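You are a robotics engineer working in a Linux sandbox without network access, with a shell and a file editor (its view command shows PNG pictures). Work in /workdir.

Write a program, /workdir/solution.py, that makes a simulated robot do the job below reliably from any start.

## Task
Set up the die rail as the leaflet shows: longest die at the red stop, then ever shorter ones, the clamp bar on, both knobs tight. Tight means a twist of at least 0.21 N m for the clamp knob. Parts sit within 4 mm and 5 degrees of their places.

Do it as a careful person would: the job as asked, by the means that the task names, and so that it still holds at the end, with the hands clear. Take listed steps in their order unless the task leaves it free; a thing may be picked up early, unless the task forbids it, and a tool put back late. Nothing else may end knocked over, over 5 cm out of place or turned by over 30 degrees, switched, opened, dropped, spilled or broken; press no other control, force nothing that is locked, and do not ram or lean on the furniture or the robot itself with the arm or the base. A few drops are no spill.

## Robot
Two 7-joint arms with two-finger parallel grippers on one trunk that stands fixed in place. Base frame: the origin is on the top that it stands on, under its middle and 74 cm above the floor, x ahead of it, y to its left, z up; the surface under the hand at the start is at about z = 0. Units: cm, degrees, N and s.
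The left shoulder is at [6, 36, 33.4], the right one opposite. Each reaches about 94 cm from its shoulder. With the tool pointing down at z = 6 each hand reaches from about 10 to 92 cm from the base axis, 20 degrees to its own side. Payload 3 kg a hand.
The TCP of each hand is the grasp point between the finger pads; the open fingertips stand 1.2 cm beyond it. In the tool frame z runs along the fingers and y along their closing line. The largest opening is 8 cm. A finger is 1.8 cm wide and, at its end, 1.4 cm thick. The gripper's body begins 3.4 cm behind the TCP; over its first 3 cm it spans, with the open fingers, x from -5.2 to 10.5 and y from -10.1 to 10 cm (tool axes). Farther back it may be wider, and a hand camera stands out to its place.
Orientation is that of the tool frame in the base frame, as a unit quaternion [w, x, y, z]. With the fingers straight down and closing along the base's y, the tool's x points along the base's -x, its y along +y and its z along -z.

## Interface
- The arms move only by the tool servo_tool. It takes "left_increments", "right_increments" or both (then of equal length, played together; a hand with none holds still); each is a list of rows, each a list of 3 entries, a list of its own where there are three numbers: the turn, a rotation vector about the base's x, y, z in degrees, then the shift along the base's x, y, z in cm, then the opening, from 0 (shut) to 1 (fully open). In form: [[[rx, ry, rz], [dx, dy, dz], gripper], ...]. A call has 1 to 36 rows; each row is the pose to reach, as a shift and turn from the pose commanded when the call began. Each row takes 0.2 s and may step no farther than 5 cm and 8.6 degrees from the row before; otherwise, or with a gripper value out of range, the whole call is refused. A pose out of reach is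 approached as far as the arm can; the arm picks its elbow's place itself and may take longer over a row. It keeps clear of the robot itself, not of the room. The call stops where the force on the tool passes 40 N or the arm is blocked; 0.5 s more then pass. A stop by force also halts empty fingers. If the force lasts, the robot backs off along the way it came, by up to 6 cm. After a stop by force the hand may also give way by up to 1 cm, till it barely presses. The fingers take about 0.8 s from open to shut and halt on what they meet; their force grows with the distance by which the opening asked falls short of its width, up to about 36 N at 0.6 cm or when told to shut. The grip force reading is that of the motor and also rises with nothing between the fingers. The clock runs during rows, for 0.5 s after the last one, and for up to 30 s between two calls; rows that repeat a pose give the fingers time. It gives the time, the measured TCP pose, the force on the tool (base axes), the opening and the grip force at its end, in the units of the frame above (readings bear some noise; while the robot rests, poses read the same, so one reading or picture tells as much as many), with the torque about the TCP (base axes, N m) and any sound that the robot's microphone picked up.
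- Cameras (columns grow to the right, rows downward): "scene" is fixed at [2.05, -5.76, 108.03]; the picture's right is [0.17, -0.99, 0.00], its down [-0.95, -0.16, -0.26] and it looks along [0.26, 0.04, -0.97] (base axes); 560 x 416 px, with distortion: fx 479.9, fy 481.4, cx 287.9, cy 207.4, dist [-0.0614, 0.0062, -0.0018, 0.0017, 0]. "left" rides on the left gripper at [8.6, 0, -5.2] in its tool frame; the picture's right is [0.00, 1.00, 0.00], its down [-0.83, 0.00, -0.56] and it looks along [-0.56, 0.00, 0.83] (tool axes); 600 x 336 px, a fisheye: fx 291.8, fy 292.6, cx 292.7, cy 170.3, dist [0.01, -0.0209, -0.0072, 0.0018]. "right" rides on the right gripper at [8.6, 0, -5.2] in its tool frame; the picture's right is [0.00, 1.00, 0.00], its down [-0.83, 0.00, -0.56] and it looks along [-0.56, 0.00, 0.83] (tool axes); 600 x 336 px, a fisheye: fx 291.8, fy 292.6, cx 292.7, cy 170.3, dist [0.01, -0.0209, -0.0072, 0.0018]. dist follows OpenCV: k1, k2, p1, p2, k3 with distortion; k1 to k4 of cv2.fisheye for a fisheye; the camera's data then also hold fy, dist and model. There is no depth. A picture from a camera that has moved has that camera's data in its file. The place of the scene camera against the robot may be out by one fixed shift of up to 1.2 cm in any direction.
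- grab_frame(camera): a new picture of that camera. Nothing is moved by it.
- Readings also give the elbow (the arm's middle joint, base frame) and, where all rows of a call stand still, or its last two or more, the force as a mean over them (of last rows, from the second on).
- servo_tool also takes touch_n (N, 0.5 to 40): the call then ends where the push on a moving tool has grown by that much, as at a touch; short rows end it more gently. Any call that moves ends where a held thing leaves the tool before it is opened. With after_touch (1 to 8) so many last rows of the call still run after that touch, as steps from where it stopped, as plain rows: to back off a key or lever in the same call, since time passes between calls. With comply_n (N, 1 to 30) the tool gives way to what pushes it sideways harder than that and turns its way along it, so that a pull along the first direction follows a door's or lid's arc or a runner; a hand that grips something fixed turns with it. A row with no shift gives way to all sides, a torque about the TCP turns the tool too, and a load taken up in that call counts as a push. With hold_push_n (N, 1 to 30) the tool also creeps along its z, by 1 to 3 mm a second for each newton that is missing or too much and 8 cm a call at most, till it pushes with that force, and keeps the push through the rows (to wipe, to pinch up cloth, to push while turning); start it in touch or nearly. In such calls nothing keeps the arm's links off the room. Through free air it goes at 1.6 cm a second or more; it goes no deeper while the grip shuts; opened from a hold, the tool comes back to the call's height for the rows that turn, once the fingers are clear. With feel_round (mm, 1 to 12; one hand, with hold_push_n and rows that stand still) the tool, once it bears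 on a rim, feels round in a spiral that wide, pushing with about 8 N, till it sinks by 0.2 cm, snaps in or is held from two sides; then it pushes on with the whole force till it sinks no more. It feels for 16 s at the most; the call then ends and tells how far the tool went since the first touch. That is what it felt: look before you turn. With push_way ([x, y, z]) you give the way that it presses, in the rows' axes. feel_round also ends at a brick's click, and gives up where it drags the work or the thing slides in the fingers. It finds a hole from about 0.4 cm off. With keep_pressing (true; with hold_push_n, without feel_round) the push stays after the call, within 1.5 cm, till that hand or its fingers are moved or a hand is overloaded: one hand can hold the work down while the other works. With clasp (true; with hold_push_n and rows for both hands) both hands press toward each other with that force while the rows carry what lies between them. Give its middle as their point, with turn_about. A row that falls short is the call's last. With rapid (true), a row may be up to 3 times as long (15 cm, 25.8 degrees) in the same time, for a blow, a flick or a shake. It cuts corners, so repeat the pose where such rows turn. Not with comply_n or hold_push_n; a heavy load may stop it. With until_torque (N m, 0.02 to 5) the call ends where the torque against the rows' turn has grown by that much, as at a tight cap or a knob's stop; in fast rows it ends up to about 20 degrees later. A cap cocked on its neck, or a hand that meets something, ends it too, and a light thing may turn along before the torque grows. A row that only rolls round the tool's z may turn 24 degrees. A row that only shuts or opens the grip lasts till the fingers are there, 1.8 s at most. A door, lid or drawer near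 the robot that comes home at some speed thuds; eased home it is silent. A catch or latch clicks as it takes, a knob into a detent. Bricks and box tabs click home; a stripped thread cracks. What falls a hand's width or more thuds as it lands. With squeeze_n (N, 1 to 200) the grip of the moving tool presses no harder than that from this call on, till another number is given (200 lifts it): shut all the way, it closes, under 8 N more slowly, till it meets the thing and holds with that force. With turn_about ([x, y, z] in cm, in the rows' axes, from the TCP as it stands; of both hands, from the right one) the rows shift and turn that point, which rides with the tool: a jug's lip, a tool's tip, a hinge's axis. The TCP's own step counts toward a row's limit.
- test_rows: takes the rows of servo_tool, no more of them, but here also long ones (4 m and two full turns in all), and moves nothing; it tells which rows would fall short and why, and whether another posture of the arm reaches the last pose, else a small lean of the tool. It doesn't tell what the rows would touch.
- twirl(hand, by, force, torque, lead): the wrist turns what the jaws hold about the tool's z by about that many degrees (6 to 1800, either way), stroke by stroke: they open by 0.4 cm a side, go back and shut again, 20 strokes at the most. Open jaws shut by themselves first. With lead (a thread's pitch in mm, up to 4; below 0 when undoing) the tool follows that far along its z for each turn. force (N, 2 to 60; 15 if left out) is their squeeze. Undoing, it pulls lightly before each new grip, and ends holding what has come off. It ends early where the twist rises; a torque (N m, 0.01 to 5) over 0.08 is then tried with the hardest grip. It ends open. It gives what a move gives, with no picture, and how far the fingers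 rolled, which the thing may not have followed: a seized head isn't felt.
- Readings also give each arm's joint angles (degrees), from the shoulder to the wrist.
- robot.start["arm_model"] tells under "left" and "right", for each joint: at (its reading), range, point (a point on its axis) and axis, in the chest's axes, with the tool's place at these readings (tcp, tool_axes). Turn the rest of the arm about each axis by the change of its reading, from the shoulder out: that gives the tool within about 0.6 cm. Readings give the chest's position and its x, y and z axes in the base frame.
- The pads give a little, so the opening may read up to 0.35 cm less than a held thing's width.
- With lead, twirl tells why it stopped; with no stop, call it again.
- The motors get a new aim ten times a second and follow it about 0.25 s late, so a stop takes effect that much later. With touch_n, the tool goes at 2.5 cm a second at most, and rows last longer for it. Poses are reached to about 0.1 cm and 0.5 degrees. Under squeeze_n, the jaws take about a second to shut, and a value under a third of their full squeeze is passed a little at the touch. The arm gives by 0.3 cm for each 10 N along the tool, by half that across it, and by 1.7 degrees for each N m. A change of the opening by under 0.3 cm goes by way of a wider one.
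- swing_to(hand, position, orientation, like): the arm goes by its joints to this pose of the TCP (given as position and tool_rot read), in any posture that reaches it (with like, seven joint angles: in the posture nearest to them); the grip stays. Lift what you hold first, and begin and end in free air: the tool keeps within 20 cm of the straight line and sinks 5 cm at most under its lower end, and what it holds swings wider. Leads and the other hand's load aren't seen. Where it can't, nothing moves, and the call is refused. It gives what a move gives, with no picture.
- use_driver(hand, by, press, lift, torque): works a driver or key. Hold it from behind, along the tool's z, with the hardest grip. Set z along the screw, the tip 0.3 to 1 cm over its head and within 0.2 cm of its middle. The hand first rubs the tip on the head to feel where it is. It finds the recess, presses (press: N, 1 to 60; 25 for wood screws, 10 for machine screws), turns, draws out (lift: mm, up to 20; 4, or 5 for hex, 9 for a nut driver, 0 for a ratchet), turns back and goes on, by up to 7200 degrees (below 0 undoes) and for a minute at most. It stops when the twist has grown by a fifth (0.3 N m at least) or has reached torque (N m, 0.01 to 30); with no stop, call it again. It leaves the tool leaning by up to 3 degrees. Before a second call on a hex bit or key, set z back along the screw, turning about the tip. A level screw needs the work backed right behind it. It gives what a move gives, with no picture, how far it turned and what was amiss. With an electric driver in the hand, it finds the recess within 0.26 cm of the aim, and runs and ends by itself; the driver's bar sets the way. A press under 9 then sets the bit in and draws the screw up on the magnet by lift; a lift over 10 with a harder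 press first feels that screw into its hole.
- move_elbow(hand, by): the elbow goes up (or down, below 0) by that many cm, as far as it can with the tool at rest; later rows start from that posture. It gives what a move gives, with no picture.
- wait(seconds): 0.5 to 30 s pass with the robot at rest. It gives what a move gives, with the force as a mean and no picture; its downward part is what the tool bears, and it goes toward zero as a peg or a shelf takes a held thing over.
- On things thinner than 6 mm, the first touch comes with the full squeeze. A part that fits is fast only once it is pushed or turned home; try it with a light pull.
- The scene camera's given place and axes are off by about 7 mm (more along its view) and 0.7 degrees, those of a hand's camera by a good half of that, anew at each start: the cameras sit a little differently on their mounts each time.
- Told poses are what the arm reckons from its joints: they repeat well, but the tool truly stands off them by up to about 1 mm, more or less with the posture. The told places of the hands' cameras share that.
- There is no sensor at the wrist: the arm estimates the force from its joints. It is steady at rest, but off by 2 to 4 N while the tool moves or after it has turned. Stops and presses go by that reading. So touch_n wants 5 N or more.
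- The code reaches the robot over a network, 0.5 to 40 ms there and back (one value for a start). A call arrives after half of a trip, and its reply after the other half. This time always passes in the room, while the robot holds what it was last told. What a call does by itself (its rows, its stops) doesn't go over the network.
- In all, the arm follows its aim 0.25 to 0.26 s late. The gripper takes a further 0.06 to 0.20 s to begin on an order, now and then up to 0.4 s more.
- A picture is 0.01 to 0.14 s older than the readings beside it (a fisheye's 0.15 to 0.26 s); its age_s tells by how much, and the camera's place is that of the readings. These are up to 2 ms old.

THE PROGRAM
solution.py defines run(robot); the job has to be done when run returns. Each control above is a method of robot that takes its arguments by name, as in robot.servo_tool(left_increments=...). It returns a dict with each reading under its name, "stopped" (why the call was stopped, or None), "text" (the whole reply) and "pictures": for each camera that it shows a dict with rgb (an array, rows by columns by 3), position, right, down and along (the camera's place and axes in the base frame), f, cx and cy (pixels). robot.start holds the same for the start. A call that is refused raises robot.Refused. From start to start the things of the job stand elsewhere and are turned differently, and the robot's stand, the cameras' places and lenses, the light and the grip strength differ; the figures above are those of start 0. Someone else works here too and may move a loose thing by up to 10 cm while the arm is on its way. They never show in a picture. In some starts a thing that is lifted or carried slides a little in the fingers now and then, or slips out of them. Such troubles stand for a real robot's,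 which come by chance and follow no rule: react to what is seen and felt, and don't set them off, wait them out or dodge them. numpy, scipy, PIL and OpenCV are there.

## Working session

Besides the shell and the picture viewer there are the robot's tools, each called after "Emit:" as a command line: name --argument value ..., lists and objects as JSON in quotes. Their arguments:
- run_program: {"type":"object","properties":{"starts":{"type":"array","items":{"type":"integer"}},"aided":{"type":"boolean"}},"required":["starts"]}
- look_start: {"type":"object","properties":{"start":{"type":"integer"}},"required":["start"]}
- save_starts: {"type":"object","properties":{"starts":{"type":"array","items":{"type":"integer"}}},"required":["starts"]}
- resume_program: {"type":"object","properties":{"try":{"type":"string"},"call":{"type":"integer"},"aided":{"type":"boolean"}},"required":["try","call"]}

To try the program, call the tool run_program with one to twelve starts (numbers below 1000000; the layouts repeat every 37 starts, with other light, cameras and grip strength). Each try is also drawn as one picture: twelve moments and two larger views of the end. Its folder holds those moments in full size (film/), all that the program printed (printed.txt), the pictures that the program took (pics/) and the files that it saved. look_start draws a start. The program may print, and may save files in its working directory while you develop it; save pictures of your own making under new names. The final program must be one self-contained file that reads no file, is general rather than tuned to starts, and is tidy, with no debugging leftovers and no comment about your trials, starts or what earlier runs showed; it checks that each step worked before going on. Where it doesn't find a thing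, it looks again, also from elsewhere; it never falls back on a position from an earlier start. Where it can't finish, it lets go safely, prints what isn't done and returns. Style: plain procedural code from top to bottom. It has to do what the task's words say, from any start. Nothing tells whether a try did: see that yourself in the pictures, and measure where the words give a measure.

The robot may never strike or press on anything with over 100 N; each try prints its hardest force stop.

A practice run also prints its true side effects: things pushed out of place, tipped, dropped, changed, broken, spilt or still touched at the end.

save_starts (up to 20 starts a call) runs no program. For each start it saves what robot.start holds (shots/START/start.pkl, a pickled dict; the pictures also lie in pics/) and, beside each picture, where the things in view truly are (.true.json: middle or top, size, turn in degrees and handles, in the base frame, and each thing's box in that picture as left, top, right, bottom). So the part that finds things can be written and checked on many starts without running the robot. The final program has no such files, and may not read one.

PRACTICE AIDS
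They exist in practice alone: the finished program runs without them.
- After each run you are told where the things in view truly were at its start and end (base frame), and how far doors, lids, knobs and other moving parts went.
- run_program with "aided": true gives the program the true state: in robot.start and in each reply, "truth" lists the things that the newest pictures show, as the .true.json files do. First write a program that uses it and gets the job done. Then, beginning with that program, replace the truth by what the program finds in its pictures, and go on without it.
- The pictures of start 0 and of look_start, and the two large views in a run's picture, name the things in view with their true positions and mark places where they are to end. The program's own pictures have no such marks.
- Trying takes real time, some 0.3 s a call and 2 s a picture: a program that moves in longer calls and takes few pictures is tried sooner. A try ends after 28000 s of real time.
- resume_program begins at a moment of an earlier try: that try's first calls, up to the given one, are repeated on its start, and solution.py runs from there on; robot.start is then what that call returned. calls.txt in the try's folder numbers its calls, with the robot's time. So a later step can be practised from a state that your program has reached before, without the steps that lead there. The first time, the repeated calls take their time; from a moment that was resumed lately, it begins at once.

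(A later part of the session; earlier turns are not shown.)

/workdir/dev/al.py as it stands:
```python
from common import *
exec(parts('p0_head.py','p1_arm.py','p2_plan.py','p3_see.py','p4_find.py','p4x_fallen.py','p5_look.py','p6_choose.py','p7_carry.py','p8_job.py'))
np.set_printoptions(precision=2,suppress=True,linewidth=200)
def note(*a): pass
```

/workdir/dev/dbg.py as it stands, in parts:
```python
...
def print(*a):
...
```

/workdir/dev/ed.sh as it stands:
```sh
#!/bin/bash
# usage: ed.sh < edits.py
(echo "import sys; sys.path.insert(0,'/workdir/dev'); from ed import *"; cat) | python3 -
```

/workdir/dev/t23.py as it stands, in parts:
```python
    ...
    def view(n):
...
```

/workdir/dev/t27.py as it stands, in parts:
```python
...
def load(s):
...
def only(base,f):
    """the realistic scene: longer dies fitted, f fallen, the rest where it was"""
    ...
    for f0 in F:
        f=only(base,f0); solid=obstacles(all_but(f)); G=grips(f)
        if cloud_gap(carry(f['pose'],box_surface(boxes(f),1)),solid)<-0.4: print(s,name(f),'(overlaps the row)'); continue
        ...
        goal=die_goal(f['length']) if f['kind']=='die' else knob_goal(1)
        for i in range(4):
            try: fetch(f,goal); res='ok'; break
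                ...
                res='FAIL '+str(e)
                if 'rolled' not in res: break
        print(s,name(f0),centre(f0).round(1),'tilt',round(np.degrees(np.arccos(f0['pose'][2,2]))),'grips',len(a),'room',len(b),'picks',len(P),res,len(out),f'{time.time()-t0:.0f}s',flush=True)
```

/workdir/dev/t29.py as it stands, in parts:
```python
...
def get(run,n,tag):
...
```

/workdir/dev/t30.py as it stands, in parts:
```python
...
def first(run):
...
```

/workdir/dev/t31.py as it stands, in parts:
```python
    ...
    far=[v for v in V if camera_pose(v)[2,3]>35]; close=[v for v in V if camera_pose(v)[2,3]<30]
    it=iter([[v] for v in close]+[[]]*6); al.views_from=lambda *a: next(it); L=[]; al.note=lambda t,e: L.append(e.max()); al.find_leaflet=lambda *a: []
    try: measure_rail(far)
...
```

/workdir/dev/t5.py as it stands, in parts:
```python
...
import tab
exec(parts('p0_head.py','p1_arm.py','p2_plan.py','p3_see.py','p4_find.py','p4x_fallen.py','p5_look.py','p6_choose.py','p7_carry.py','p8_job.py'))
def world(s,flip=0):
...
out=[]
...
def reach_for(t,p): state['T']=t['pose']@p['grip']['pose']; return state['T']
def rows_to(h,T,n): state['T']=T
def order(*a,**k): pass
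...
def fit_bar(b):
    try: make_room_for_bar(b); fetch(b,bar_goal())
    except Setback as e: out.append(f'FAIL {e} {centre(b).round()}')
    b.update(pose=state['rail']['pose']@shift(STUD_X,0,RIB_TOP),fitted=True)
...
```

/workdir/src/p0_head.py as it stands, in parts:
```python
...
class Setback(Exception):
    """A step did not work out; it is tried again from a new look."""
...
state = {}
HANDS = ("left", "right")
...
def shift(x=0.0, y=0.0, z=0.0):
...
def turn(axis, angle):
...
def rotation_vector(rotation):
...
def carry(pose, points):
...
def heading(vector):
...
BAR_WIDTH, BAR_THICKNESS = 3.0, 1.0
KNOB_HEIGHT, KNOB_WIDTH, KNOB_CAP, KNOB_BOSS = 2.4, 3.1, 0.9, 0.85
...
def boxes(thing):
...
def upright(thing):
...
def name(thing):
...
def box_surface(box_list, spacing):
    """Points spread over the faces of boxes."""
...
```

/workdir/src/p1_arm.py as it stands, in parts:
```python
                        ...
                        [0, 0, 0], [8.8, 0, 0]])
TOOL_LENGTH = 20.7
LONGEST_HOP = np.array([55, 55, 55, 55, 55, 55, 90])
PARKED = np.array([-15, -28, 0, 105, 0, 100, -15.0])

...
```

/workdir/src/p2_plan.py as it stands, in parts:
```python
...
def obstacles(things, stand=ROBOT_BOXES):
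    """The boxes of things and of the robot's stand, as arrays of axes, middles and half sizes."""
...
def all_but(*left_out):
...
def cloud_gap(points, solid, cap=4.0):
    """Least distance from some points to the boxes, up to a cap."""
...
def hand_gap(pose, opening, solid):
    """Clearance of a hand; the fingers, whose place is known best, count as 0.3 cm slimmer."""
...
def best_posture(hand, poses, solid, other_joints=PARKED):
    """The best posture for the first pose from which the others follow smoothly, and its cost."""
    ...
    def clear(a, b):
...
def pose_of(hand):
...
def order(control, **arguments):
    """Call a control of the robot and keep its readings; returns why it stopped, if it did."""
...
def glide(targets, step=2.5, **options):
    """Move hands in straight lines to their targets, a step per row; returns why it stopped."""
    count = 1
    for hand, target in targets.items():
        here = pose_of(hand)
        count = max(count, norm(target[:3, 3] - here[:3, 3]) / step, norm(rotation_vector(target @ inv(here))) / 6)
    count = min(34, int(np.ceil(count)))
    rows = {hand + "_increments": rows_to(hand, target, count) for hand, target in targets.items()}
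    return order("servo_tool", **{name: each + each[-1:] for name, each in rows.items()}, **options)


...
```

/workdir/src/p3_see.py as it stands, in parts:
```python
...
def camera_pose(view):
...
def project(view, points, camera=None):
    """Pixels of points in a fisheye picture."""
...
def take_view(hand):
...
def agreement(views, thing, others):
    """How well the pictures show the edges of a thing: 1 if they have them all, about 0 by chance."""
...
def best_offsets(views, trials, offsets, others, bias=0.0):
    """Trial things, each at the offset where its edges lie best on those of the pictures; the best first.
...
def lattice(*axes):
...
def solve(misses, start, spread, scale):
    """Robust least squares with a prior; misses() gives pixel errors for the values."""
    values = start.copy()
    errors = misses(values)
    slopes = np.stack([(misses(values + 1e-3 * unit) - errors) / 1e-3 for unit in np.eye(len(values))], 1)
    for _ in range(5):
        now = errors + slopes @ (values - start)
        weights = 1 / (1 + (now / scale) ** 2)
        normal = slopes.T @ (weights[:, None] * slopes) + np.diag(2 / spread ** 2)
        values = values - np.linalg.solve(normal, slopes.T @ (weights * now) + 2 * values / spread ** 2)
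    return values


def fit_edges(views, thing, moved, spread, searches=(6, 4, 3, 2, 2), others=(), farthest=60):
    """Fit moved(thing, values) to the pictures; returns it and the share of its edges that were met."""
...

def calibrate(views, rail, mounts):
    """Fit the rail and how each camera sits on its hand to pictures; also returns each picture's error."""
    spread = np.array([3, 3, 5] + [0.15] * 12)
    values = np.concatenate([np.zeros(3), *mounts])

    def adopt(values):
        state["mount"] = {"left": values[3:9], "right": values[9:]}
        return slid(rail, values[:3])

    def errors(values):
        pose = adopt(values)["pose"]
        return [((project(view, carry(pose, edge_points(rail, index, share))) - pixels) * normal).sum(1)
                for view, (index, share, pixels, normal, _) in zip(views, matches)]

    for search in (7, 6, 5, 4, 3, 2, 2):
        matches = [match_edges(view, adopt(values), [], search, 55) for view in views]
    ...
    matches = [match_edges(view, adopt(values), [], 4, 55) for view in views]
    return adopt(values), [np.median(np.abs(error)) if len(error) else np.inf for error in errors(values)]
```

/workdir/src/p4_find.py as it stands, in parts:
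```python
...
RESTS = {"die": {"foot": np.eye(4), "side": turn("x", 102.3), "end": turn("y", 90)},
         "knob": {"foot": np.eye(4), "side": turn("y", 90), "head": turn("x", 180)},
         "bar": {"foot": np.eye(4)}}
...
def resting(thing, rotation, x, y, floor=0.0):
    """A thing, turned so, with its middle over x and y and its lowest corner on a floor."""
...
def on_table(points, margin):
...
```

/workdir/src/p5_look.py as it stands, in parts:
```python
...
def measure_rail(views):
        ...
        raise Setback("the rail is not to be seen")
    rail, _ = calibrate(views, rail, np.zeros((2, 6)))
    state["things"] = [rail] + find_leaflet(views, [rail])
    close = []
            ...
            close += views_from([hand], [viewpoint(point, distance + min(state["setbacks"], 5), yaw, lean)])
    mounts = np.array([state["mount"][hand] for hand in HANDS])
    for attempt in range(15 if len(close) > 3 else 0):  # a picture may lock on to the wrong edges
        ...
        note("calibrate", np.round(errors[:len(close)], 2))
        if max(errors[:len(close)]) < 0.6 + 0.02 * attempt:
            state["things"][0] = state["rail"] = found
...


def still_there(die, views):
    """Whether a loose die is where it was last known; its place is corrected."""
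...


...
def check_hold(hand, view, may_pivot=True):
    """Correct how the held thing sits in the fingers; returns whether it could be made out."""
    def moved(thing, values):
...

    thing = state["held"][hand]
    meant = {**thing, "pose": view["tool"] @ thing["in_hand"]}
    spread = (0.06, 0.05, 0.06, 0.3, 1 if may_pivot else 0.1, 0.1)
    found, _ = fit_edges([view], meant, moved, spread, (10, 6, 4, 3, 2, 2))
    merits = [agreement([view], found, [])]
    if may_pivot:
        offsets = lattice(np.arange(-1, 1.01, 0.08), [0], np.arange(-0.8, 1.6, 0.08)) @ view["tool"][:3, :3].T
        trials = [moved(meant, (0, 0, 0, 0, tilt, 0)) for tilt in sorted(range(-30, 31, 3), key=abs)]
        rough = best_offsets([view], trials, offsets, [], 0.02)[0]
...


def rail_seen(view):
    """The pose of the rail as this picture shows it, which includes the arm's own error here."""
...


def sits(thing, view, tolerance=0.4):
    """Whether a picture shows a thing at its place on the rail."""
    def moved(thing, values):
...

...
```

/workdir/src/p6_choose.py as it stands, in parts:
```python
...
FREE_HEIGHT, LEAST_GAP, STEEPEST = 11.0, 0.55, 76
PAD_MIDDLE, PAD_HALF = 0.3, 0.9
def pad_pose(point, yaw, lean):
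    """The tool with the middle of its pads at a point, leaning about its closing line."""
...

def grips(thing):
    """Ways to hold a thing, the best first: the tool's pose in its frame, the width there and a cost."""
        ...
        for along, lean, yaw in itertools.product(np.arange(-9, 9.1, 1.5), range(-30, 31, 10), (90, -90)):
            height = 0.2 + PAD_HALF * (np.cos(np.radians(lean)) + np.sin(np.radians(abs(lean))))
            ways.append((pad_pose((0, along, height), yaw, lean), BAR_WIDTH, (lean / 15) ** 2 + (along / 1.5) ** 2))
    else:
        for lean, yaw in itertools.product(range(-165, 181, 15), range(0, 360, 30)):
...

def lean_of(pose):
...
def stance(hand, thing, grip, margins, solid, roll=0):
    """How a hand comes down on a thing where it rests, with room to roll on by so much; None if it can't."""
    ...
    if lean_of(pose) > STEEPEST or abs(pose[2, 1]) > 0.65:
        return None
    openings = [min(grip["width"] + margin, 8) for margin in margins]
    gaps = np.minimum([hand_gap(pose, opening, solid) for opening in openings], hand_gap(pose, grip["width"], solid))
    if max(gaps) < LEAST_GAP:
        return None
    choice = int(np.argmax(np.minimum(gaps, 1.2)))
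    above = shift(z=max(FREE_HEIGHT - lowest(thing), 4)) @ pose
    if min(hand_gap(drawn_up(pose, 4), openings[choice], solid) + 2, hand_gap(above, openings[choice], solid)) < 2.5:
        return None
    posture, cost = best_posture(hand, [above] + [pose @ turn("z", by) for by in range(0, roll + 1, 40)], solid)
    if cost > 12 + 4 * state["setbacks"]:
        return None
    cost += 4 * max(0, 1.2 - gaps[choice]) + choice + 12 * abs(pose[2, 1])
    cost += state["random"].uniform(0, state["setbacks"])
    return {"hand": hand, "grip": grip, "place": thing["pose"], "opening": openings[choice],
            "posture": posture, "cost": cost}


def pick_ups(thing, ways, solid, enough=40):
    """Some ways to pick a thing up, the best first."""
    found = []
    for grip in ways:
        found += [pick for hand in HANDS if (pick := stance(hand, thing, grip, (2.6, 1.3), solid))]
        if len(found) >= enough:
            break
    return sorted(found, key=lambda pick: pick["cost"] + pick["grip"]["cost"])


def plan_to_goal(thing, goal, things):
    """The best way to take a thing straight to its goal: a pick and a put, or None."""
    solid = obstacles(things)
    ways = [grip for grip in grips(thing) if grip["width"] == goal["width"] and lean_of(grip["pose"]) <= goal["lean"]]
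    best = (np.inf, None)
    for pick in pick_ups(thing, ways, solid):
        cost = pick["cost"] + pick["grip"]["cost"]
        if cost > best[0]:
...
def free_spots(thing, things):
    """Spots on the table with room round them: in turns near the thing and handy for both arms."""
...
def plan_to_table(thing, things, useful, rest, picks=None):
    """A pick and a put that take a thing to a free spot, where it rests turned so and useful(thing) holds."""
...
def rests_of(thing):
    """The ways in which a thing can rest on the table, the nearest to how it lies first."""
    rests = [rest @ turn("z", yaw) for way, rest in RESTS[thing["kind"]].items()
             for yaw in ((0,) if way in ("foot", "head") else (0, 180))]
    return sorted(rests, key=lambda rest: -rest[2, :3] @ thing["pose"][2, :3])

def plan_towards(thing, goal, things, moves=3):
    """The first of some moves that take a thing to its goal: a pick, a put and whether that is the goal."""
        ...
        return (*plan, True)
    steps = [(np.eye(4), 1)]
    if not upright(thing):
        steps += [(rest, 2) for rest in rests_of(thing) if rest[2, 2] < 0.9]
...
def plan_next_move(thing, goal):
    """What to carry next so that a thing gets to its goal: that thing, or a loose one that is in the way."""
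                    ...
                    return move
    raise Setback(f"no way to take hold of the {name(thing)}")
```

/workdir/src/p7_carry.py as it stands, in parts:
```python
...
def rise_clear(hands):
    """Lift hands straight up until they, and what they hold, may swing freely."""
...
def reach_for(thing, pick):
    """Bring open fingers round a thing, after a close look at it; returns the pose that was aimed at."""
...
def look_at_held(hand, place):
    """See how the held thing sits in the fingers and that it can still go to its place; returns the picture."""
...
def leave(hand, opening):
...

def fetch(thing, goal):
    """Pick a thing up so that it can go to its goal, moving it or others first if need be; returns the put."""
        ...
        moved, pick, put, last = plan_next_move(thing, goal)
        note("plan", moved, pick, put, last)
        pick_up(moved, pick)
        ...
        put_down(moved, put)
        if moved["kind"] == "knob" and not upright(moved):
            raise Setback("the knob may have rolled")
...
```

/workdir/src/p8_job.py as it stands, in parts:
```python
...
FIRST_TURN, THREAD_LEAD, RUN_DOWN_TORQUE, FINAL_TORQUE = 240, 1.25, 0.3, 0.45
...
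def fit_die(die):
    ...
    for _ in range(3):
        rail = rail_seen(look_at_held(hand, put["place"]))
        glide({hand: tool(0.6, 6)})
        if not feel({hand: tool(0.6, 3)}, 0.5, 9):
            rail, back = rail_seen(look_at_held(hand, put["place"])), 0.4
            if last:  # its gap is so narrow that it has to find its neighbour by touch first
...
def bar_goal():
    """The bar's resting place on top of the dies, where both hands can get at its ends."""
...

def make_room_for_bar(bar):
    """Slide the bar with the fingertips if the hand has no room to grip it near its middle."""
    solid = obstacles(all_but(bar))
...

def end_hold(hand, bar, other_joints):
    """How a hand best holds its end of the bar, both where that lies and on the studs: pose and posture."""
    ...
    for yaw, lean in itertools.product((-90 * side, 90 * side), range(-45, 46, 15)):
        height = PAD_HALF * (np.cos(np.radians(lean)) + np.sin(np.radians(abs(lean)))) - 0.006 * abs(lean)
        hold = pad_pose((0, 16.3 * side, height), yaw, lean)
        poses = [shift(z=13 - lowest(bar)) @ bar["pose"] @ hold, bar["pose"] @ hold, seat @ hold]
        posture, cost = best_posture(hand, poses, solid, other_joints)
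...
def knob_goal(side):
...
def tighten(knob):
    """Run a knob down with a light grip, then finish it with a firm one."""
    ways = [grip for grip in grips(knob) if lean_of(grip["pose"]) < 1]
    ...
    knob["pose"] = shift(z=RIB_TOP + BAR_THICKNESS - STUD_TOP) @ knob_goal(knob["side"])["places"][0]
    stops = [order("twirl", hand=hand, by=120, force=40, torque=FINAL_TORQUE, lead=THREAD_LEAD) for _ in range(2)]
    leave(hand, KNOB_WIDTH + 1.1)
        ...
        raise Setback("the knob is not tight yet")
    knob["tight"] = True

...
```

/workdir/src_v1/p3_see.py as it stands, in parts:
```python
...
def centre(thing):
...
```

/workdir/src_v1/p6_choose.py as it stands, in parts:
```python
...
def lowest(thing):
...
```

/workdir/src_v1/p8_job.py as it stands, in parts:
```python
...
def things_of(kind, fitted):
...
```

```bash
cd /workdir/dev && ./ed.sh <<'E'
sub('p3_see.py','''    """Fit the rail and how each camera sits on its hand to pictures; also returns each picture's error."""''','''    """Fit the rail and how each camera sits on its hand to pictures; returns both and each picture's error."""''')
sub('p3_see.py','''    return adopt(values), [np.median(np.abs(error)) if len(error) else np.inf for error in errors(values)]
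''','''    medians = [np.median(np.abs(error)) if len(error) else np.inf for error in errors(values)]
    return adopt(values), values[3:].reshape(2, 6), medians
''')
cut('p5_look.py','    rail, _ = calibrate(views, rail, np','    state["things"] = [rail] + find_leaflet','''    rail, mounts, _ = calibrate(views, rail, np.zeros((2, 6)))
''')
cut('p5_look.py','    mounts = np.array([state["mount"][hand]','def still_there','''    # A picture may lock on to the wrong one of two parallel edges, so the fit sets out from many places.
    starts = mounts + state["random"].normal(0, 1, (16, 2, 6)) * (0.3, 0.3, 0.3, 0, 0, 0)
    fits = [calibrate(close + views, rail, start) for start in [mounts, *starts]]
    rail, mounts, errors = min(fits, key=lambda fit: sum(fit[2][:len(close)]))
    note("calibrate", np.round(errors[:len(close)], 2))
    if len(close) < 4 or max(errors[:len(close)]) > 0.8 + 0.1 * state["setbacks"]:
        raise Setback("the pictures of the rail do not agree")
    state.update(rail=rail, mount=dict(zip(HANDS, mounts)))
    state["things"][0] = rail
    return close


''')
cut('p5_look.py','def rail_seen','def sits','''def rail_seen(view, before=None):
    """The pose of the rail as this picture shows it, which includes the arm's own error here."""
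    rail, held = state["rail"], state["held"][view["hand"]]
    before = rail["pose"] if before is None else before
    others = all_but(rail, held) + ([{**held, "pose": view["tool"] @ held["in_hand"]}] if held else [])
    fits = [fit_edges([view], {**rail, "pose": before @ shift(x)}, slid, (0.1, 0.1, 0.02), (4, 3, 2, 2), others, 26)
            for x in (0, 0.25, -0.25)]
    found, share = max(fits, key=lambda fit: round(fit[1], 1))
    note("rail", rail, found, share, [view])
    return found["pose"] if share > 0.5 else before


''')
sub('p8_job.py','rail, back = rail_seen(look_at_held(hand, put["place"])), 0.4','rail, back = rail_seen(look_at_held(hand, put["place"]), rail), 0.4')
sub('p8_job.py','''        rail = rail_seen(look_at_held(hand, put["place"]))
        glide({hand: rail @ shift(z=0.5)''','''        rail = rail_seen(look_at_held(hand, put["place"]), rail)
        glide({hand: rail @ shift(z=0.5)''')
cut('p5_look.py','    spread = (0.06, 0.05, 0.06','def rail_seen','''    def fit(start, searches):
        spread = (0.06, 0.05, 0.06, 0.3, 1 if may_pivot else 0.1, 0.1)
        found, _ = fit_edges([view], start, moved, spread, searches)
        return found, agreement([view], found, [])

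    axes = view["tool"][:3, :3].T
    centred = best_offsets([view], [meant], lattice([0], np.arange(-0.3, 0.31, 0.03), [0]) @ axes, [], 0.1)[0]
    found, merit = fit(centred, (10, 6, 4, 3, 2, 2))
    if may_pivot:
        offsets = lattice(np.arange(-1, 1.01, 0.08), [0], np.arange(-0.8, 1.6, 0.08)) @ axes
        trials = [moved(centred, (0, 0, 0, 0, tilt, 0)) for tilt in sorted(range(-30, 31, 3), key=abs)]
        other, more = fit(best_offsets([view], trials, offsets, [], 0.02)[0], (4, 3, 2, 2))
        if more > max(merit + 0.04, 0.3):
            found, merit = other, more
    note("hold", meant, found, merit, [view])
    if merit > 0.16:
        thing["in_hand"] = inv(view["tool"]) @ found["pose"]
    return merit > 0.16


''')
sub('p5_look.py','''    thing = state["held"][hand]
    meant = {**thing, "pose": view["tool"] @ thing["in_hand"]}
    def fit(start, searches):
        spread = (0.06, 0.05, 0.06, 0.3, 1 if may_pivot else 0.1, 0.1)
        found, _ = fit_edges([view], start, moved, spread, searches)
        return found, agreement([view], found, [])

''','''    def fit(start, searches):
        spread = (0.06, 0.05, 0.06, 0.3, 1 if may_pivot else 0.1, 0.1)
        found, _ = fit_edges([view], start, moved, spread, searches)
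        return found, agreement([view], found, [])

    thing = state["held"][hand]
    meant = {**thing, "pose": view["tool"] @ thing["in_hand"]}
''')
cut('p8_job.py','    stops = [order("twirl"','    knob["tight"] = True','''    for torque in (FINAL_TORQUE, RUN_DOWN_TORQUE):  # a weak grip may slide before the higher one is reached
        stopped = order("twirl", hand=hand, by=120, force=40, torque=torque, lead=THREAD_LEAD) or ""
    leave(hand, KNOB_WIDTH + 1.1)
    if "nothing" in stopped:
        knob["fitted"] = False
        raise Setback("the knob has come off")
    if not sits(knob, take_view(hand), 0.5) or "rose to the torque" not in stopped:
        raise Setback("the knob is not tight yet")
''')
sub('p8_job.py','''"""Run a knob down with a light grip, then finish it with a firm one."""''','''"""Run a knob down with a light grip, finish it with a firm one, and try that it is tight."""''')
sub('p2_plan.py','''    count = 1
    for hand, target in targets.items():
        here''','''    if len(targets) == 2 and state["held"]["left"]:  # two hands on the bar must not pull against each other
        needs = np.array([(targets[hand] - pose_of(hand))[1, 3] for hand in HANDS])
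        gives = np.array([GIVE * state["now"][hand + "_force"][1] for hand in HANDS])
        changes = (needs.mean() - needs) + (gives - gives.mean())
        targets = {hand: shift(y=change) @ targets[hand] for hand, change in zip(HANDS, changes)}
    count = 1
    for hand, target in targets.items():
        here''')
sub('p1_arm.py','TOOL_LENGTH = 20.7\n','TOOL_LENGTH = 20.7\nGIVE = 0.012  # cm for each N across the tool\n')
E
python3 - <<'E'
import re
s=open('t31.py').read().replace("L.append(e.max())","L.append(e.max())")
open('t31.py','w').write(s)
E
cat > t32.py <<'E'
from t29 import *
import al
R=[]
al.note=lambda tag,*a: R.append((tag,a))
for fn in sorted(glob.glob('../runs/025_start*/f*hold.pkl'))[int(sys.argv[1])::2]:
    run=fn.split('/')[2]; n=int(fn.split('/')[3][1:4]); f,v=get(run,n,'hold'); h=v['hand']; th=state['held'][h]
    th['in_hand']=inv(v['tool'])@f['thing']['pose']; R.clear()
    check_hold(h,v,not(state['held']['left'] and state['held']['right'])); m,fd,mer,_=R[0][1]
    d=(centre(fd)-centre(f['found']))@v['tool'][:3,:3]; a=rotation_vector(fd['pose']@inv(f['found']['pose']))
    if norm(d)>0.08 or norm(a)>1.5 or mer<0.35: print(run,n,name(th),'new-old',d,a,'new-meant',(centre(fd)-centre(m))@v['tool'][:3,:3],round(mer,2))
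    if th['kind']=='die':
        R.clear(); rail_seen(v); r,fd,sh,_=R[0][1]
        if sh<0.7: print(run,n,'rail',centre(fd)-centre(r),round(sh,2))
E
export OMP_NUM_THREADS=1 OPENBLAS_NUM_THREADS=1
(timeout 570 python3 t32.py 0 > a.txt 2>&1 & timeout 570 python3 t32.py 1 > b.txt 2>&1; wait); cat a.txt b.txt | sort
(timeout 300 python3 t31.py 0 > a.txt 2>&1 & timeout 300 python3 t31.py 1 > b.txt 2>&1; wait); cat a.txt b.txt | sort | sed 's/\] \[[^]]*\] \[[^]]*\] dy/] dy/'
```

```text
025_start37 24 rail [0. 0. 0.] 0.0
025_start37 55 25 mm die new-old [0.01 0.25 0.03] [ 0.02 -0.02  0.03] new-meant [ 0.01  0.21 -0.04] 0.61
025_start37 55 rail [0. 0. 0.] 0.0
025_start37 61 rail [0. 0. 0.] 0.0
025_start37 63 20 mm die new-old [ 0.    0.29 -0.  ] [ 0.15 -0.09 -0.02] new-meant [-0.02  0.26 -0.04] 0.69
025_start37 64 rail [0. 0. 0.] 0.0
025_start37 90 bar new-old [-0.03  0.07  0.02] [-0.    0.01 -0.01] new-meant [-0.05  0.18  0.  ] 0.85
025_start39 24 rail [0. 0. 0.] 0.0
025_start39 58 rail [0. 0. 0.] 0.0
025_start39 92 rail [0. 0. 0.] 0.0
025_start39 94 rail [0. 0. 0.] 0.0
025_start42 32 30 mm die new-old [ 0.17  0.01 -0.15] [ 0.7  -0.03  0.01] new-meant [-0.09  0.06 -0.1 ] 0.53
025_start42 37 25 mm die new-old [ 0.  0. -0.] [ 0.  0. -0.] new-meant [-0.03 -0.02  0.04] 0.34
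025_start42 40 20 mm die new-old [-0.1   0.01  0.08] [-0.21  0.02 -0.01] new-meant [-0.12  0.01  0.08] 0.38
025_start42 41 20 mm die new-old [-1.   -0.01 -0.03] [12.4   0.13  0.  ] new-meant [0.   0.01 0.02] 0.2
025_start42 42 rail [0. 0. 0.] 0.0
025_start42 61 15 mm die new-old [-0.  0. -0.] [-0. -0. -0.] new-meant [0.   0.01 0.  ] 0.33
025_start42 67 bar new-old [-0.02  0.04  0.1 ] [-1.33  0.03 -0.23] new-meant [-0.01  0.08  0.04] 0.96
025_start44 20 70 mm die new-old [ 0.61 -0.23 -1.56] [ 0.94 -0.33  0.25] new-meant [ 0.03 -0.19 -0.  ] 0.77
025_start44 45 15 mm die new-old [-0.  0.  0.] [-0.01  0.01  0.  ] new-meant [-0.01  0.03 -0.02] 0.32
025_start44 68 rail [0. 0. 0.] 0.0
025_start44 86 bar new-old [-0.03 -0.04  0.  ] [1.86 0.07 0.06] new-meant [-0.   -0.17 -0.02] 0.97
025_start50 36 rail [0. 0. 0.] 0.0
025_start50 55 25 mm die new-old [ 0.18  0.02 -0.09] [ 0.38 -0.07 -0.  ] new-meant [ 0.15  0.04 -0.07] 0.42
025_start50 76 knob new-old [ 0.02 -0.08 -0.01] [ 0.11 -0.26  0.  ] new-meant [ 0.05 -0.31  0.02] 0.88
025_start71 20 rail [0. 0. 0.] 0.0
025_start71 59 rail [0. 0. 0.] 0.0
018_start0 6 [0.24] dy [0. 0.] [33.96  0.  ] 0.09 15s
018_start13 6 [0.34] dy [-0. -0.] [33.96 10.03] 0.03 16s
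018_start2 6 [0.28] dy [0. 0.] [33.93  0.11] 0.05 16s
018_start34 6 [0.24] dy [-0.  0.] [33.94  0.01] 0.04 17s
018_start5 6 [0.24] dy [ 0. -0.] [ 33.96 -20.05] 0.11 15s
018_start7 6 [0.42] dy [-0.  0.] [33.97  0.11] 0.28 15s
024_start21 6 [0.27] dy [ 0. -0.] [33.94 -0.02] -0.07 18s
024_start25 6 [0.36] dy [ 0. -0.] [33.9 -4.9] 0.36 18s
024_start27 6 [0.75] dy [-0.  0.] [33.8   0.09] 0.12 18s
024_start28 6 [0.25] dy [-0.  0.] [33.94 -0.01] 0.03 17s
024_start30 6 [0.33] dy [0. 0.] [33.9 10. ] 0.07 19s
024_start9 6 [0.31] dy [-0. -0.] [33.91  5.06] 0.18 18s
025_start37 6 [0.35] dy [-0.1  -0.02] [33.95  0.09] 0.09 18s
025_start39 6 [0.34] dy [-0. -0.] [33.93  0.07] 0.15 17s
025_start42 6 [0.31] dy [0. 0.] [ 33.96 -19.93] 0.03 18s
025_start44 6 [0.44] dy [-0.  0.] [33.99 -0.05] 0.52 17s
025_start50 6 [0.33] dy [ 0.02 -0.14] [33.89 10.03] -0.07 17s
025_start71 6 [0.36] dy [-0.  0.] [33.93 -0.04] -0.26 16s
```

```bash
cd /workdir/dev && cat > t33.py <<'E'
from t30 import *
def off_centre(views):
    """How far to the side a camera shows the middle between its open fingers."""
    across = np.arange(-6.6, 6.61, 0.02)
    points = lattice([0.9], across, np.arange(-0.5, 1.2, 0.1)).reshape(len(across), -1, 3)
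    profile = np.mean([map_coordinates(view["light"], project(view, carry(view["tool"], points)).T[::-1], order=1)
                       for view in views], (0, 1))
    steep = np.abs(gaussian_filter1d(profile, 1.5, order=1)) * (np.abs(across) > 3.3)
    return 0.01 * (np.convolve(steep, steep, "same").argmax() - len(across) // 2), steep
for run in sorted(glob.glob('../runs/02[45]_start*')+glob.glob('../runs/018_start*'))[int(sys.argv[1])::2]:
    run=run.split('/')[-1]; V=first(run); rail=state['rail']
    close=[v for v in V if camera_pose(v)[2,3]<30]; far=[v for v in V if camera_pose(v)[2,3]>35]
    d=[off_centre([v for v in V if v['hand']==h])[0] for h in HANDS]
    M=np.array([state['mount'][h] for h in HANDS]); old=M.copy()
    ax=[inv(v['told'][:3,:3])@v['tool'][:3,1] for v in V[:1]][0]
    M[:,:3]-=np.outer(d,ax)
    r,M2,e=calibrate(close+far,rail,M)
    d2=[off_centre([v for v in V if v['hand']==h])[0] for h in HANDS]
    print(run,np.array(d),'->',np.array(d2),np.array(e[:6]),ax,(M2-old)[:,0],r['pose'][:2,3],round(heading(r['pose'][:,0]),2),flush=True)
E
export OMP_NUM_THREADS=1 OPENBLAS_NUM_THREADS=1
(timeout 300 python3 t33.py 0 > a.txt 2>&1 & timeout 300 python3 t33.py 1 > b.txt 2>&1; wait); cat a.txt b.txt | sort
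```

```text
018_start0 [-0.02  0.05] -> [-0.02  0.05] [0.16 0.16 0.23 0.24 0.18 0.19] [ 1.  0. -0.] [-0. -0.] [33.96  0.  ] 0.09
018_start13 [ 0.15 -0.04] -> [ 0.15 -0.04] [0.22 0.14 0.22 0.34 0.17 0.29] [ 1. -0.  0.] [0. 0.] [33.96 10.03] 0.03
018_start2 [-0.03  0.1 ] -> [-0.03  0.1 ] [0.17 0.15 0.21 0.28 0.18 0.19] [ 1. -0. -0.] [-0. -0.] [33.93  0.11] 0.05
018_start34 [ 0.05 -0.03] -> [ 0.05 -0.03] [0.15 0.17 0.17 0.22 0.16 0.24] [1. 0. 0.] [-0. -0.] [33.94  0.01] 0.04
018_start5 [ 0.07 -0.06] -> [ 0.07 -0.06] [0.2  0.2  0.19 0.24 0.22 0.18] [ 1.  0. -0.] [ 0. -0.] [ 33.96 -20.05] 0.11
018_start7 [0.06 0.03] -> [0.06 0.03] [0.26 0.16 0.29 0.42 0.17 0.29] [1. 0. 0.] [0. 0.] [33.97  0.11] 0.28
024_start21 [ 0.11 -0.06] -> [ 0.11 -0.06] [0.18 0.18 0.18 0.27 0.19 0.27] [1. 0. 0.] [0. 0.] [33.94 -0.02] -0.07
024_start25 [0.04 0.  ] -> [0.04 0.  ] [0.22 0.16 0.27 0.36 0.2  0.23] [ 1. -0.  0.] [-0. -0.] [33.9 -4.9] 0.36
024_start27 [-0.32  0.07] -> [-0.03  0.07] [0.33 0.27 0.42 0.3  0.21 0.39] [1. 0. 0.] [0.42 0.08] [33.9  -0.02] -0.31
024_start28 [-0.04  0.06] -> [-0.04  0.06] [0.24 0.19 0.22 0.24 0.23 0.25] [ 1. -0. -0.] [-0. -0.] [33.94 -0.  ] 0.03
024_start30 [ 0.01 -0.04] -> [ 0.01 -0.04] [0.2  0.19 0.32 0.33 0.19 0.28] [ 1. -0. -0.] [0. 0.] [33.9 10. ] 0.07
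024_start9 [0.03 0.04] -> [0.03 0.04] [0.22 0.15 0.27 0.28 0.17 0.31] [ 1. -0.  0.] [0. 0.] [33.91  5.06] 0.18
025_start37 [0.16 0.04] -> [-0.03  0.05] [0.28 0.16 0.25 0.35 0.22 0.16] [1. 0. 0.] [-0.27 -0.02] [33.95  0.09] 0.09
025_start39 [-0.02  0.09] -> [-0.02  0.09] [0.23 0.21 0.22 0.34 0.15 0.24] [ 1. -0. -0.] [-0. -0.] [33.93  0.07] 0.15
025_start42 [0.03 0.07] -> [0.03 0.07] [0.19 0.21 0.25 0.31 0.17 0.17] [ 1. -0.  0.] [-0. -0.] [ 33.96 -19.93] 0.03
025_start44 [ 0.05 -0.02] -> [ 0.05 -0.02] [0.31 0.18 0.44 0.21 0.19 0.34] [ 1. -0. -0.] [0. 0.] [33.99 -0.05] 0.52
025_start50 [ 0.02 -0.14] -> [0.   0.07] [0.26 0.19 0.23 0.17 0.1  0.33] [ 1. -0.  0.] [0.02 0.32] [33.89 10.03] -0.07
025_start71 [0.   0.02] -> [0.   0.02] [0.28 0.2  0.27 0.3  0.17 0.36] [1. 0. 0.] [-0. -0.] [33.93 -0.04] -0.26
```

```bash
cd /workdir/dev && ./ed.sh <<'E'
sub('p3_see.py','def calibrate(','''def off_centre(views):
    """How far to the side the pictures of one hand show the middle between its open fingers."""
    across = np.linspace(-6.6, 6.6, 661)
    points = lattice([0.9], across, np.arange(-0.5, 1.2, 0.1)).reshape(len(across), -1, 3)
    profile = np.mean([map_coordinates(view["light"], project(view, carry(view["tool"], points)).T[::-1], order=1)
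                       for view in views], (0, 1))
    steep = np.abs(gaussian_filter1d(profile, 1.5, order=1)) * (np.abs(across) > 3.3)
    return across[np.convolve(steep, steep, "same").argmax()] / 2


def calibrate(''')
cut('p5_look.py','    # A picture may lock on','    rail, mounts, errors = min(','''    if len(close) < 4:
        raise Setback("the arms can't get to look at the rail")
    mounts[:, 0] -= [off_centre([view for view in views + close if view["hand"] == hand]) for hand in HANDS]
    # A picture may lock on to the wrong one of two parallel edges, so the fit sets out from several places.
    starts = mounts + state["random"].normal(0, 1, (8, 2, 6)) * (0.1, 0.3, 0.3, 0, 0, 0)
    fits = [calibrate(close + views, rail, start) for start in [mounts, *starts]]
''')
sub('p5_look.py','if len(close) < 4 or max(errors','if max(errors')
E
cat > t34.py <<'E'
from t27 import *
for s,i in ((21,0),(25,0)):
    base,F=load(s); f=only(base,F[i]); T=all_but(f); goal=knob_goal(1); solid=obstacles(T)
    print(s,centre(f),f['pose'][:3,2])
    for rest in rests_of(f):
        rested=resting(f,rest,0,0)['pose']
        ways=[g for g in grips(f) if lean_of(rested@g['pose'])<STEEPEST and hand_gap(rested@g['pose'],g['width'],obstacles([],[]))>LEAST_GAP]
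        P=pick_ups(f,ways,solid,16); pl=plan_to_table(f,T,lambda t:True,rest)
        print('  rest',rest[2,:3].round(1),len(ways),len(P),bool(pl),sorted({round(lean_of(rested@g['pose'])) for g in ways}),sorted({round(lean_of(g['pose'])) for g in ways}))
E
python3 t34.py
```

```text
21 [ 28.67265369 -44.24091458   1.4503054 ] [-8.66025404e-01  5.00000000e-01  6.12323400e-17]
  rest [-1.  0.  0.] 12 4 True [0, 15, 30, 45] [45, 60, 75, 90, 105, 120, 135]
  rest [0. 0. 1.] 72 0 False [0, 15, 30, 45] [0, 15, 30, 45]
  rest [ 0.  0. -1.] 72 0 False [0, 15, 30, 45] [135, 150, 165, 180]
  rest [1. 0. 0.] 12 0 False [0, 15, 30, 45] [45, 60, 75, 90, 105, 120, 135]
25 [16.00317947 -2.30397655  1.28652576] [ 1.2246468e-16  0.0000000e+00 -1.0000000e+00]
  rest [ 0.  0. -1.] 72 16 True [0, 15, 30, 45] [135, 150, 165, 180]
  rest [-1.  0.  0.] 12 0 False [0, 15, 30, 45] [45, 60, 75, 90, 105, 120, 135]
  rest [1. 0. 0.] 12 0 False [0, 15, 30, 45] [45, 60, 75, 90, 105, 120, 135]
  rest [0. 0. 1.] 72 0 False [0, 15, 30, 45] [0, 15, 30, 45]
```

```bash
cd /workdir/dev && ./ed.sh <<'E'
cut('p8_job.py','def make_room_for_bar','def end_hold','')
sub('p8_job.py','''        make_room_for_bar(bar)
''','''        if (trouble := trouble_with(bar, bar_goal(), all_but(bar), 1)) > 8:  # no room to grip it near its middle
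            slide_clear(bar, bar_goal(), 1, trouble - 6)
''')
sub('p6_choose.py','''    rests = [rest @ turn("z", yaw) for way, rest in RESTS[thing["kind"]].items()
             for yaw in ((0,) if way in ("foot", "head") else (0, 180))]
''','''    step = 30 if thing["kind"] == "knob" else 180
    rests = [rest @ turn("z", yaw) for rest in RESTS[thing["kind"]].values()
             for yaw in range(0, 360 if abs(rest[2, 2]) < 0.9 else 1, step)]
''')
sub('p6_choose.py','''    raise Setback(f"no way to take hold of the {name(thing)}")
''','''    return None


def trouble_with(thing, goal, things, moves):
    """The cost of the first of so many moves that take a thing to its goal."""
    move = plan_towards(thing, goal, things, moves)
    return move[0]["cost"] + move[0]["grip"]["cost"] if move else np.inf


def plan_slide(thing, goal, moves, limit):
    """How fingertips can slide a thing to where its trouble is below a limit: a pick and an offset, or None."""
    solid = obstacles(all_but(thing))
    outer = carry(thing["pose"], box_surface(boxes(thing), 1))
    touches = [pad_pose((*centre(thing)[:2], outer[:, 2].max() + pad_depth(lean)), yaw, lean)
               for lean in (0, 30, -30) for yaw in range(0, 360, 45)]
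    best = (limit, None)
    for offset in lattice((-8, -5, -3, 0, 3, 5, 8), (0, -5, 5), [0]):
        gaps = [cloud_gap(outer + share * offset, solid) for share in np.linspace(0, 1, 8)]
        if not offset.any() or min(gaps) < min(gaps[0] - 0.2, 1.5) or not on_table(outer + offset, 3).all():
            continue
        options = []
        for touch in touches:
            poses = [shift(z=FREE_HEIGHT - lowest(thing)) @ touch, touch, shift(*offset) @ touch]
            if min(hand_gap(pose, 0, solid) for pose in poses) > LEAST_GAP:
                for hand in HANDS:
                    posture, cost = best_posture(hand, poses, solid)
                    options.append({"hand": hand, "posture": posture, "opening": 0, "cost": cost + lean_of(touch) / 10,
                                    "grip": {"pose": inv(thing["pose"]) @ touch}})
        pick = min(options, key=lambda pick: pick["cost"], default={"cost": np.inf})
        cost = pick["cost"] + norm(offset) / 4
        if cost < min(best[0], 20):
            cost += trouble_with({**thing, "pose": shift(*offset) @ thing["pose"]}, goal, all_but(thing), moves)
            best = min(best, (cost, (pick, offset)), key=lambda option: option[0])
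    return best[1]
''')
sub('p6_choose.py','def grips(thing)','''def pad_depth(lean):
    """How far the leaning fingertips reach below the middle of their pads."""
    return PAD_HALF * (np.cos(np.radians(lean)) + np.sin(np.radians(abs(lean))))


def grips(thing)''')
sub('p6_choose.py','''            height = 0.2 + PAD_HALF * (np.cos(np.radians(lean)) + np.sin(np.radians(abs(lean))))
            ways.append((pad_pose((0, along, height), yaw, lean), BAR_WIDTH, (lean / 15) ** 2 + (along / 1.5) ** 2))
''','''            cost = (lean / 15) ** 2 + (along / 1.5) ** 2
            ways.append((pad_pose((0, along, 0.2 + pad_depth(lean)), yaw, lean), BAR_WIDTH, cost))
''')
sub('p8_job.py','''        height = PAD_HALF * (np.cos(np.radians(lean)) + np.sin(np.radians(abs(lean)))) - 0.006 * abs(lean)
        hold = pad_pose((0, 16.3 * side, height), yaw, lean)
''','''        hold = pad_pose((0, 16.3 * side, pad_depth(lean) - 0.006 * abs(lean)), yaw, lean)
''')
cut('p7_carry.py','def fetch(','        note("plan"','''def slide_clear(thing, goal, moves, limit=np.inf):
    """Press on a thing with shut fingers and slide it to where it is easier to take; returns whether it did."""
    plan = plan_slide(thing, goal, moves, limit)
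    if plan:
        pick, offset = plan
        hand = pick["hand"]
        note("slide", name(thing), hand, offset.round(1), round(pick["cost"], 1))
        target = reach_for(thing, pick)
        rows = rows_to(hand, target, 1) * 4 + rows_to(hand, shift(*offset) @ target, int(norm(offset) * 3.3))
        order("servo_tool", **{hand + "_increments": rows}, hold_push_n=7, push_way=[0, 0, -1])
        thing["pose"] = shift(*(pose_of(hand) - target)[:2, 3]) @ thing["pose"]
        rise_clear([hand])
    return bool(plan)


def fetch(thing, goal):
    """Pick a thing up so that it can go to its goal, moving it or others first if need be; returns the put."""
    for _ in range(8):
        move = plan_next_move(thing, goal)
        if not move:
            thing["lost"] = slide_clear(thing, goal, 3)
            raise Setback(f"the fingers had no room to take the {name(thing)}")
        moved, pick, put, last = move
''')
E
python3 - <<'E'
s=open('t5.py').read()
s=s.replace("""    try: make_room_for_bar(b); fetch(b,bar_goal())""","""    try:
        if (tr:=trouble_with(b,bar_goal(),all_but(b),1))>8: slide_clear(b,bar_goal(),1,tr-6)
        fetch(b,bar_goal())""").replace("def rows_to(h,T,n): state['T']=T","def rows_to(h,T,n): state['T']=T; return []").replace("""f"slide {centre(things_of('bar')[0]).round()} {a}\"""","""f"slide {a}\"""")
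open('t5.py','w').write(s)
s=open('t27.py').read()
s=s.replace("if 'rolled' not in res: break","if 'rolled' not in res and not f.pop('lost',0): break").replace("res,len(out),","res,len(out),[o for o in out if o.startswith('slide')],").replace("        f=only(base,f0);","        if len(sys.argv)>2 and [round(x) for x in centre(f0)[:2]] not in eval(sys.argv[2]): continue\n        f=only(base,f0);")
open('t27.py','w').write(s)
E
export OMP_NUM_THREADS=1 OPENBLAS_NUM_THREADS=1; L="[[29,-44],[33,-3],[38,9],[15,-31],[33,-16],[19,38],[11,24],[16,-2]]"
(timeout 570 python3 t27.py 21,27,28 $L > a.txt 2>&1 & timeout 570 python3 t27.py 30,9,25 $L > b.txt 2>&1; wait); cat a.txt b.txt
```

```text
21 knob [ 28.7 -44.2   1.5] tilt 90 grips 58 room 12 picks 4 FAIL the fingers had no room to take the knob 0 [] 179s
21 40 mm die [33.  -2.8  4.3] tilt 102 grips 190 room 0 picks 0 ok 2 ["slide ('40 mm die', 'left', array([ 8., -5.,  0.]), np.float64(0.1))"] 66s
27 15 mm die [38.1  8.6  0.6] tilt 91 grips 242 room 0 picks 0 ok 3 ["slide ('15 mm die', 'left', array([5., 5., 0.]), np.float64(3.1))"] 43s
28 50 mm die [ 15.2 -30.9   1.4] tilt 101 grips 182 room 0 picks 0 FAIL the fingers had no room to take the 50 mm die 0 [] 8s
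28 15 mm die [ 32.9 -15.7   4.4] tilt 102 grips 194 room 0 picks 0 ok 2 ["slide ('15 mm die', 'left', array([ 5., -5.,  0.]), np.float64(0.1))"] 14s
30 50 mm die [19.3 37.9  1.4] tilt 102 grips 182 room 0 picks 0 ok 3 ["slide ('50 mm die', 'right', array([ 5., -5.,  0.]), np.float64(4.1))"] 20s
30 40 mm die [10.7 24.5  1.7] tilt 83 grips 214 room 0 picks 0 FAIL the fingers had no room to take the 40 mm die 0 [] 7s
25 knob [16.  -2.3  1.3] tilt 180 grips 132 room 53 picks 58 FAIL the fingers had no room to take the knob 0 [] 163s
```

```bash
cd /workdir/dev && cat > t34.py <<'E'
from t27 import *
base,F=load(21); f=only(base,F[0]); T=all_but(f); goal=knob_goal(1); solid=obstacles(T)
sp=free_spots(f,T); print(np.array(sp)[:4])
for yaw in (0,90,180):
    k=resting(f,turn('z',yaw)@turn('y',90),*sp[0][:2]); up=resting(f,np.eye(4),0,0)['pose']
    for g in grips(k):
        if 44<lean_of(g['pose'])<46 and lean_of(k['pose']@g['pose'])<50: print(yaw,round(lean_of(k['pose']@g['pose'])),round(hand_gap(k['pose']@g['pose'],3.1,solid),2),round(hand_gap(k['pose']@g['pose'],5.7,solid),2),round(hand_gap(up@g['pose'],3.1,obstacles([],[])),2),[bool(stance(h,k,g,(2.6,1.3),solid)) for h in HANDS])
    print(bool(plan_towards(k,goal,T,2)), bool(plan_to_goal(resting(f,np.eye(4),*sp[0][:2]),goal,T)))
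E
python3 t34.py
```

```text
[[ 18. -12.   0.]
 [ 18.   0.   0.]
 [ 18.  -6.   0.]
 [ 18.   6.   0.]]
0 45 0.68 0.68 -1.39 [True, True]
0 45 -1.69 -1.69 0.98 [False, False]
False True
90 45 0.68 0.68 -1.39 [True, True]
90 45 -1.69 -1.69 0.98 [False, False]
False True
180 45 0.68 0.68 -1.39 [False, False]
180 45 -1.69 -1.69 0.98 [False, False]
False True
```

```bash
cd /workdir/dev && ./ed.sh <<'E'
sub('p4_find.py','''{"foot": np.eye(4), "side": turn("y", 90), "head": turn("x", 180)}''','''{tilt: turn("y", tilt) for tilt in (0, 15, 60, 90, 105, 180)}''')
sub('p6_choose.py','360 if abs(rest[2, 2]) < 0.9 else 1','360 if abs(rest[2, 2]) < 0.99 else 1')
sub('p6_choose.py','''    steps = [(np.eye(4), 1)]
''','''    if thing["kind"] == "knob" and not upright(thing):  # it rolls on by itself, so each move just rights it further
        plans = (plan_to_table(thing, things, lambda there: True, rest)
                 for rest in sorted(rests_of(thing), key=lambda rest: -round(rest[2, 2], 2))
                 if rest[2, 2] > thing["pose"][2, 2] - 0.1)
        return next(((*plan, False) for plan in plans if plan), None)
    steps = [(np.eye(4), 1)]
''')
sub('p7_carry.py','''moved["kind"] == "knob" and not upright(moved):''','''moved["kind"] == "knob" and moved["pose"][2, 2] < 0.99:''')
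E
python3 - <<'E'
s=open('t27.py').read()
s=s.replace("                if 'rolled' not in res and","                if 'rolled' in res:\n                    t=round(np.degrees(np.arccos(f['pose'][2,2]))); out.append(f'slide tilt{t}'); c=centre(f); f.update(resting(f,turn('z',heading(f['pose'][:,2]))@turn('y',{15:0,105:90}.get(t,t)),*c[:2]))\n                if 'rolled' not in res and").replace("range(4)","range(5)")
open('t27.py','w').write(s)
E
export OMP_NUM_THREADS=1 OPENBLAS_NUM_THREADS=1; L="[[29,-44],[61,-34],[24,5],[16,-2]]"
(timeout 570 python3 t27.py 21,27 $L > a.txt 2>&1 & timeout 570 python3 t27.py 30,25 $L > b.txt 2>&1; wait); cat a.txt b.txt
```

```text
21 knob [ 28.7 -44.2   1.5] tilt 90 grips 58 room 12 picks 4 ok 6 ['slide tilt90', 'slide tilt60', 'slide tilt15'] 7s
27 knob [ 60.6 -33.7   1.2] tilt 60 grips 62 room 11 picks 11 ok 1 [] 1s
30 knob [23.6  5.2  1.3] tilt 60 grips 62 room 7 picks 7 ok 1 [] 1s
25 knob [16.  -2.3  1.3] tilt 180 grips 132 room 53 picks 58 ok 5 ['slide tilt105', 'slide tilt60'] 8s
```

```bash
cd /workdir/dev; export OMP_NUM_THREADS=1 OPENBLAS_NUM_THREADS=1
(timeout 575 python3 t5.py "range(0,37,2)" 0 > a.txt 2>&1 & timeout 575 python3 t5.py "range(1,37,2)" 0 > b.txt 2>&1; wait); grep -h -c '^[0-9]' a.txt b.txt; grep -h -i 'fail\|error\|slide\|bar\|^[0-9].* [0-9][0-9][0-9]*s' a.txt b.txt | cut -c1-130 | sed 's/np.float64//; s/array//' | grep -v '^[0-9].* [12][0-9]s'
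```

```text
19
18
     slide ('bar', 'left', ([3., 5., 0.]), (2.2))
     slide ('bar', 'left', ([-3., -5.,  0.]), (0.8))
     slide ('bar', 'right', ([3., 5., 0.]), (3.2))
     slide ('bar', 'left', ([3., 0., 0.]), (1.4))
     slide ('bar', 'right', ([-3.,  0.,  0.]), (0.4))
     slide ('bar', 'left', ([ 0., -5.,  0.]), (3.1))
     slide ('bar', 'left', ([ 3., -5.,  0.]), (1.1))
     slide ('bar', 'left', ([-5., -5.,  0.]), (0.7))
     slide ('bar', 'left', ([-3.,  0.,  0.]), (0.2))
     slide ('bar', 'right', ([-3.,  0.,  0.]), (0.3))
     slide ('bar', 'left', ([3., 0., 0.]), (1.2))
     slide ('bar', 'right', ([-5.,  5.,  0.]), (1.4))
     slide ('bar', 'right', ([5., 0., 0.]), (2.1))
     slide ('bar', 'right', ([ 5., -5.,  0.]), (2.4))
     slide ('bar', 'right', ([-3.,  0.,  0.]), (0.3))
```

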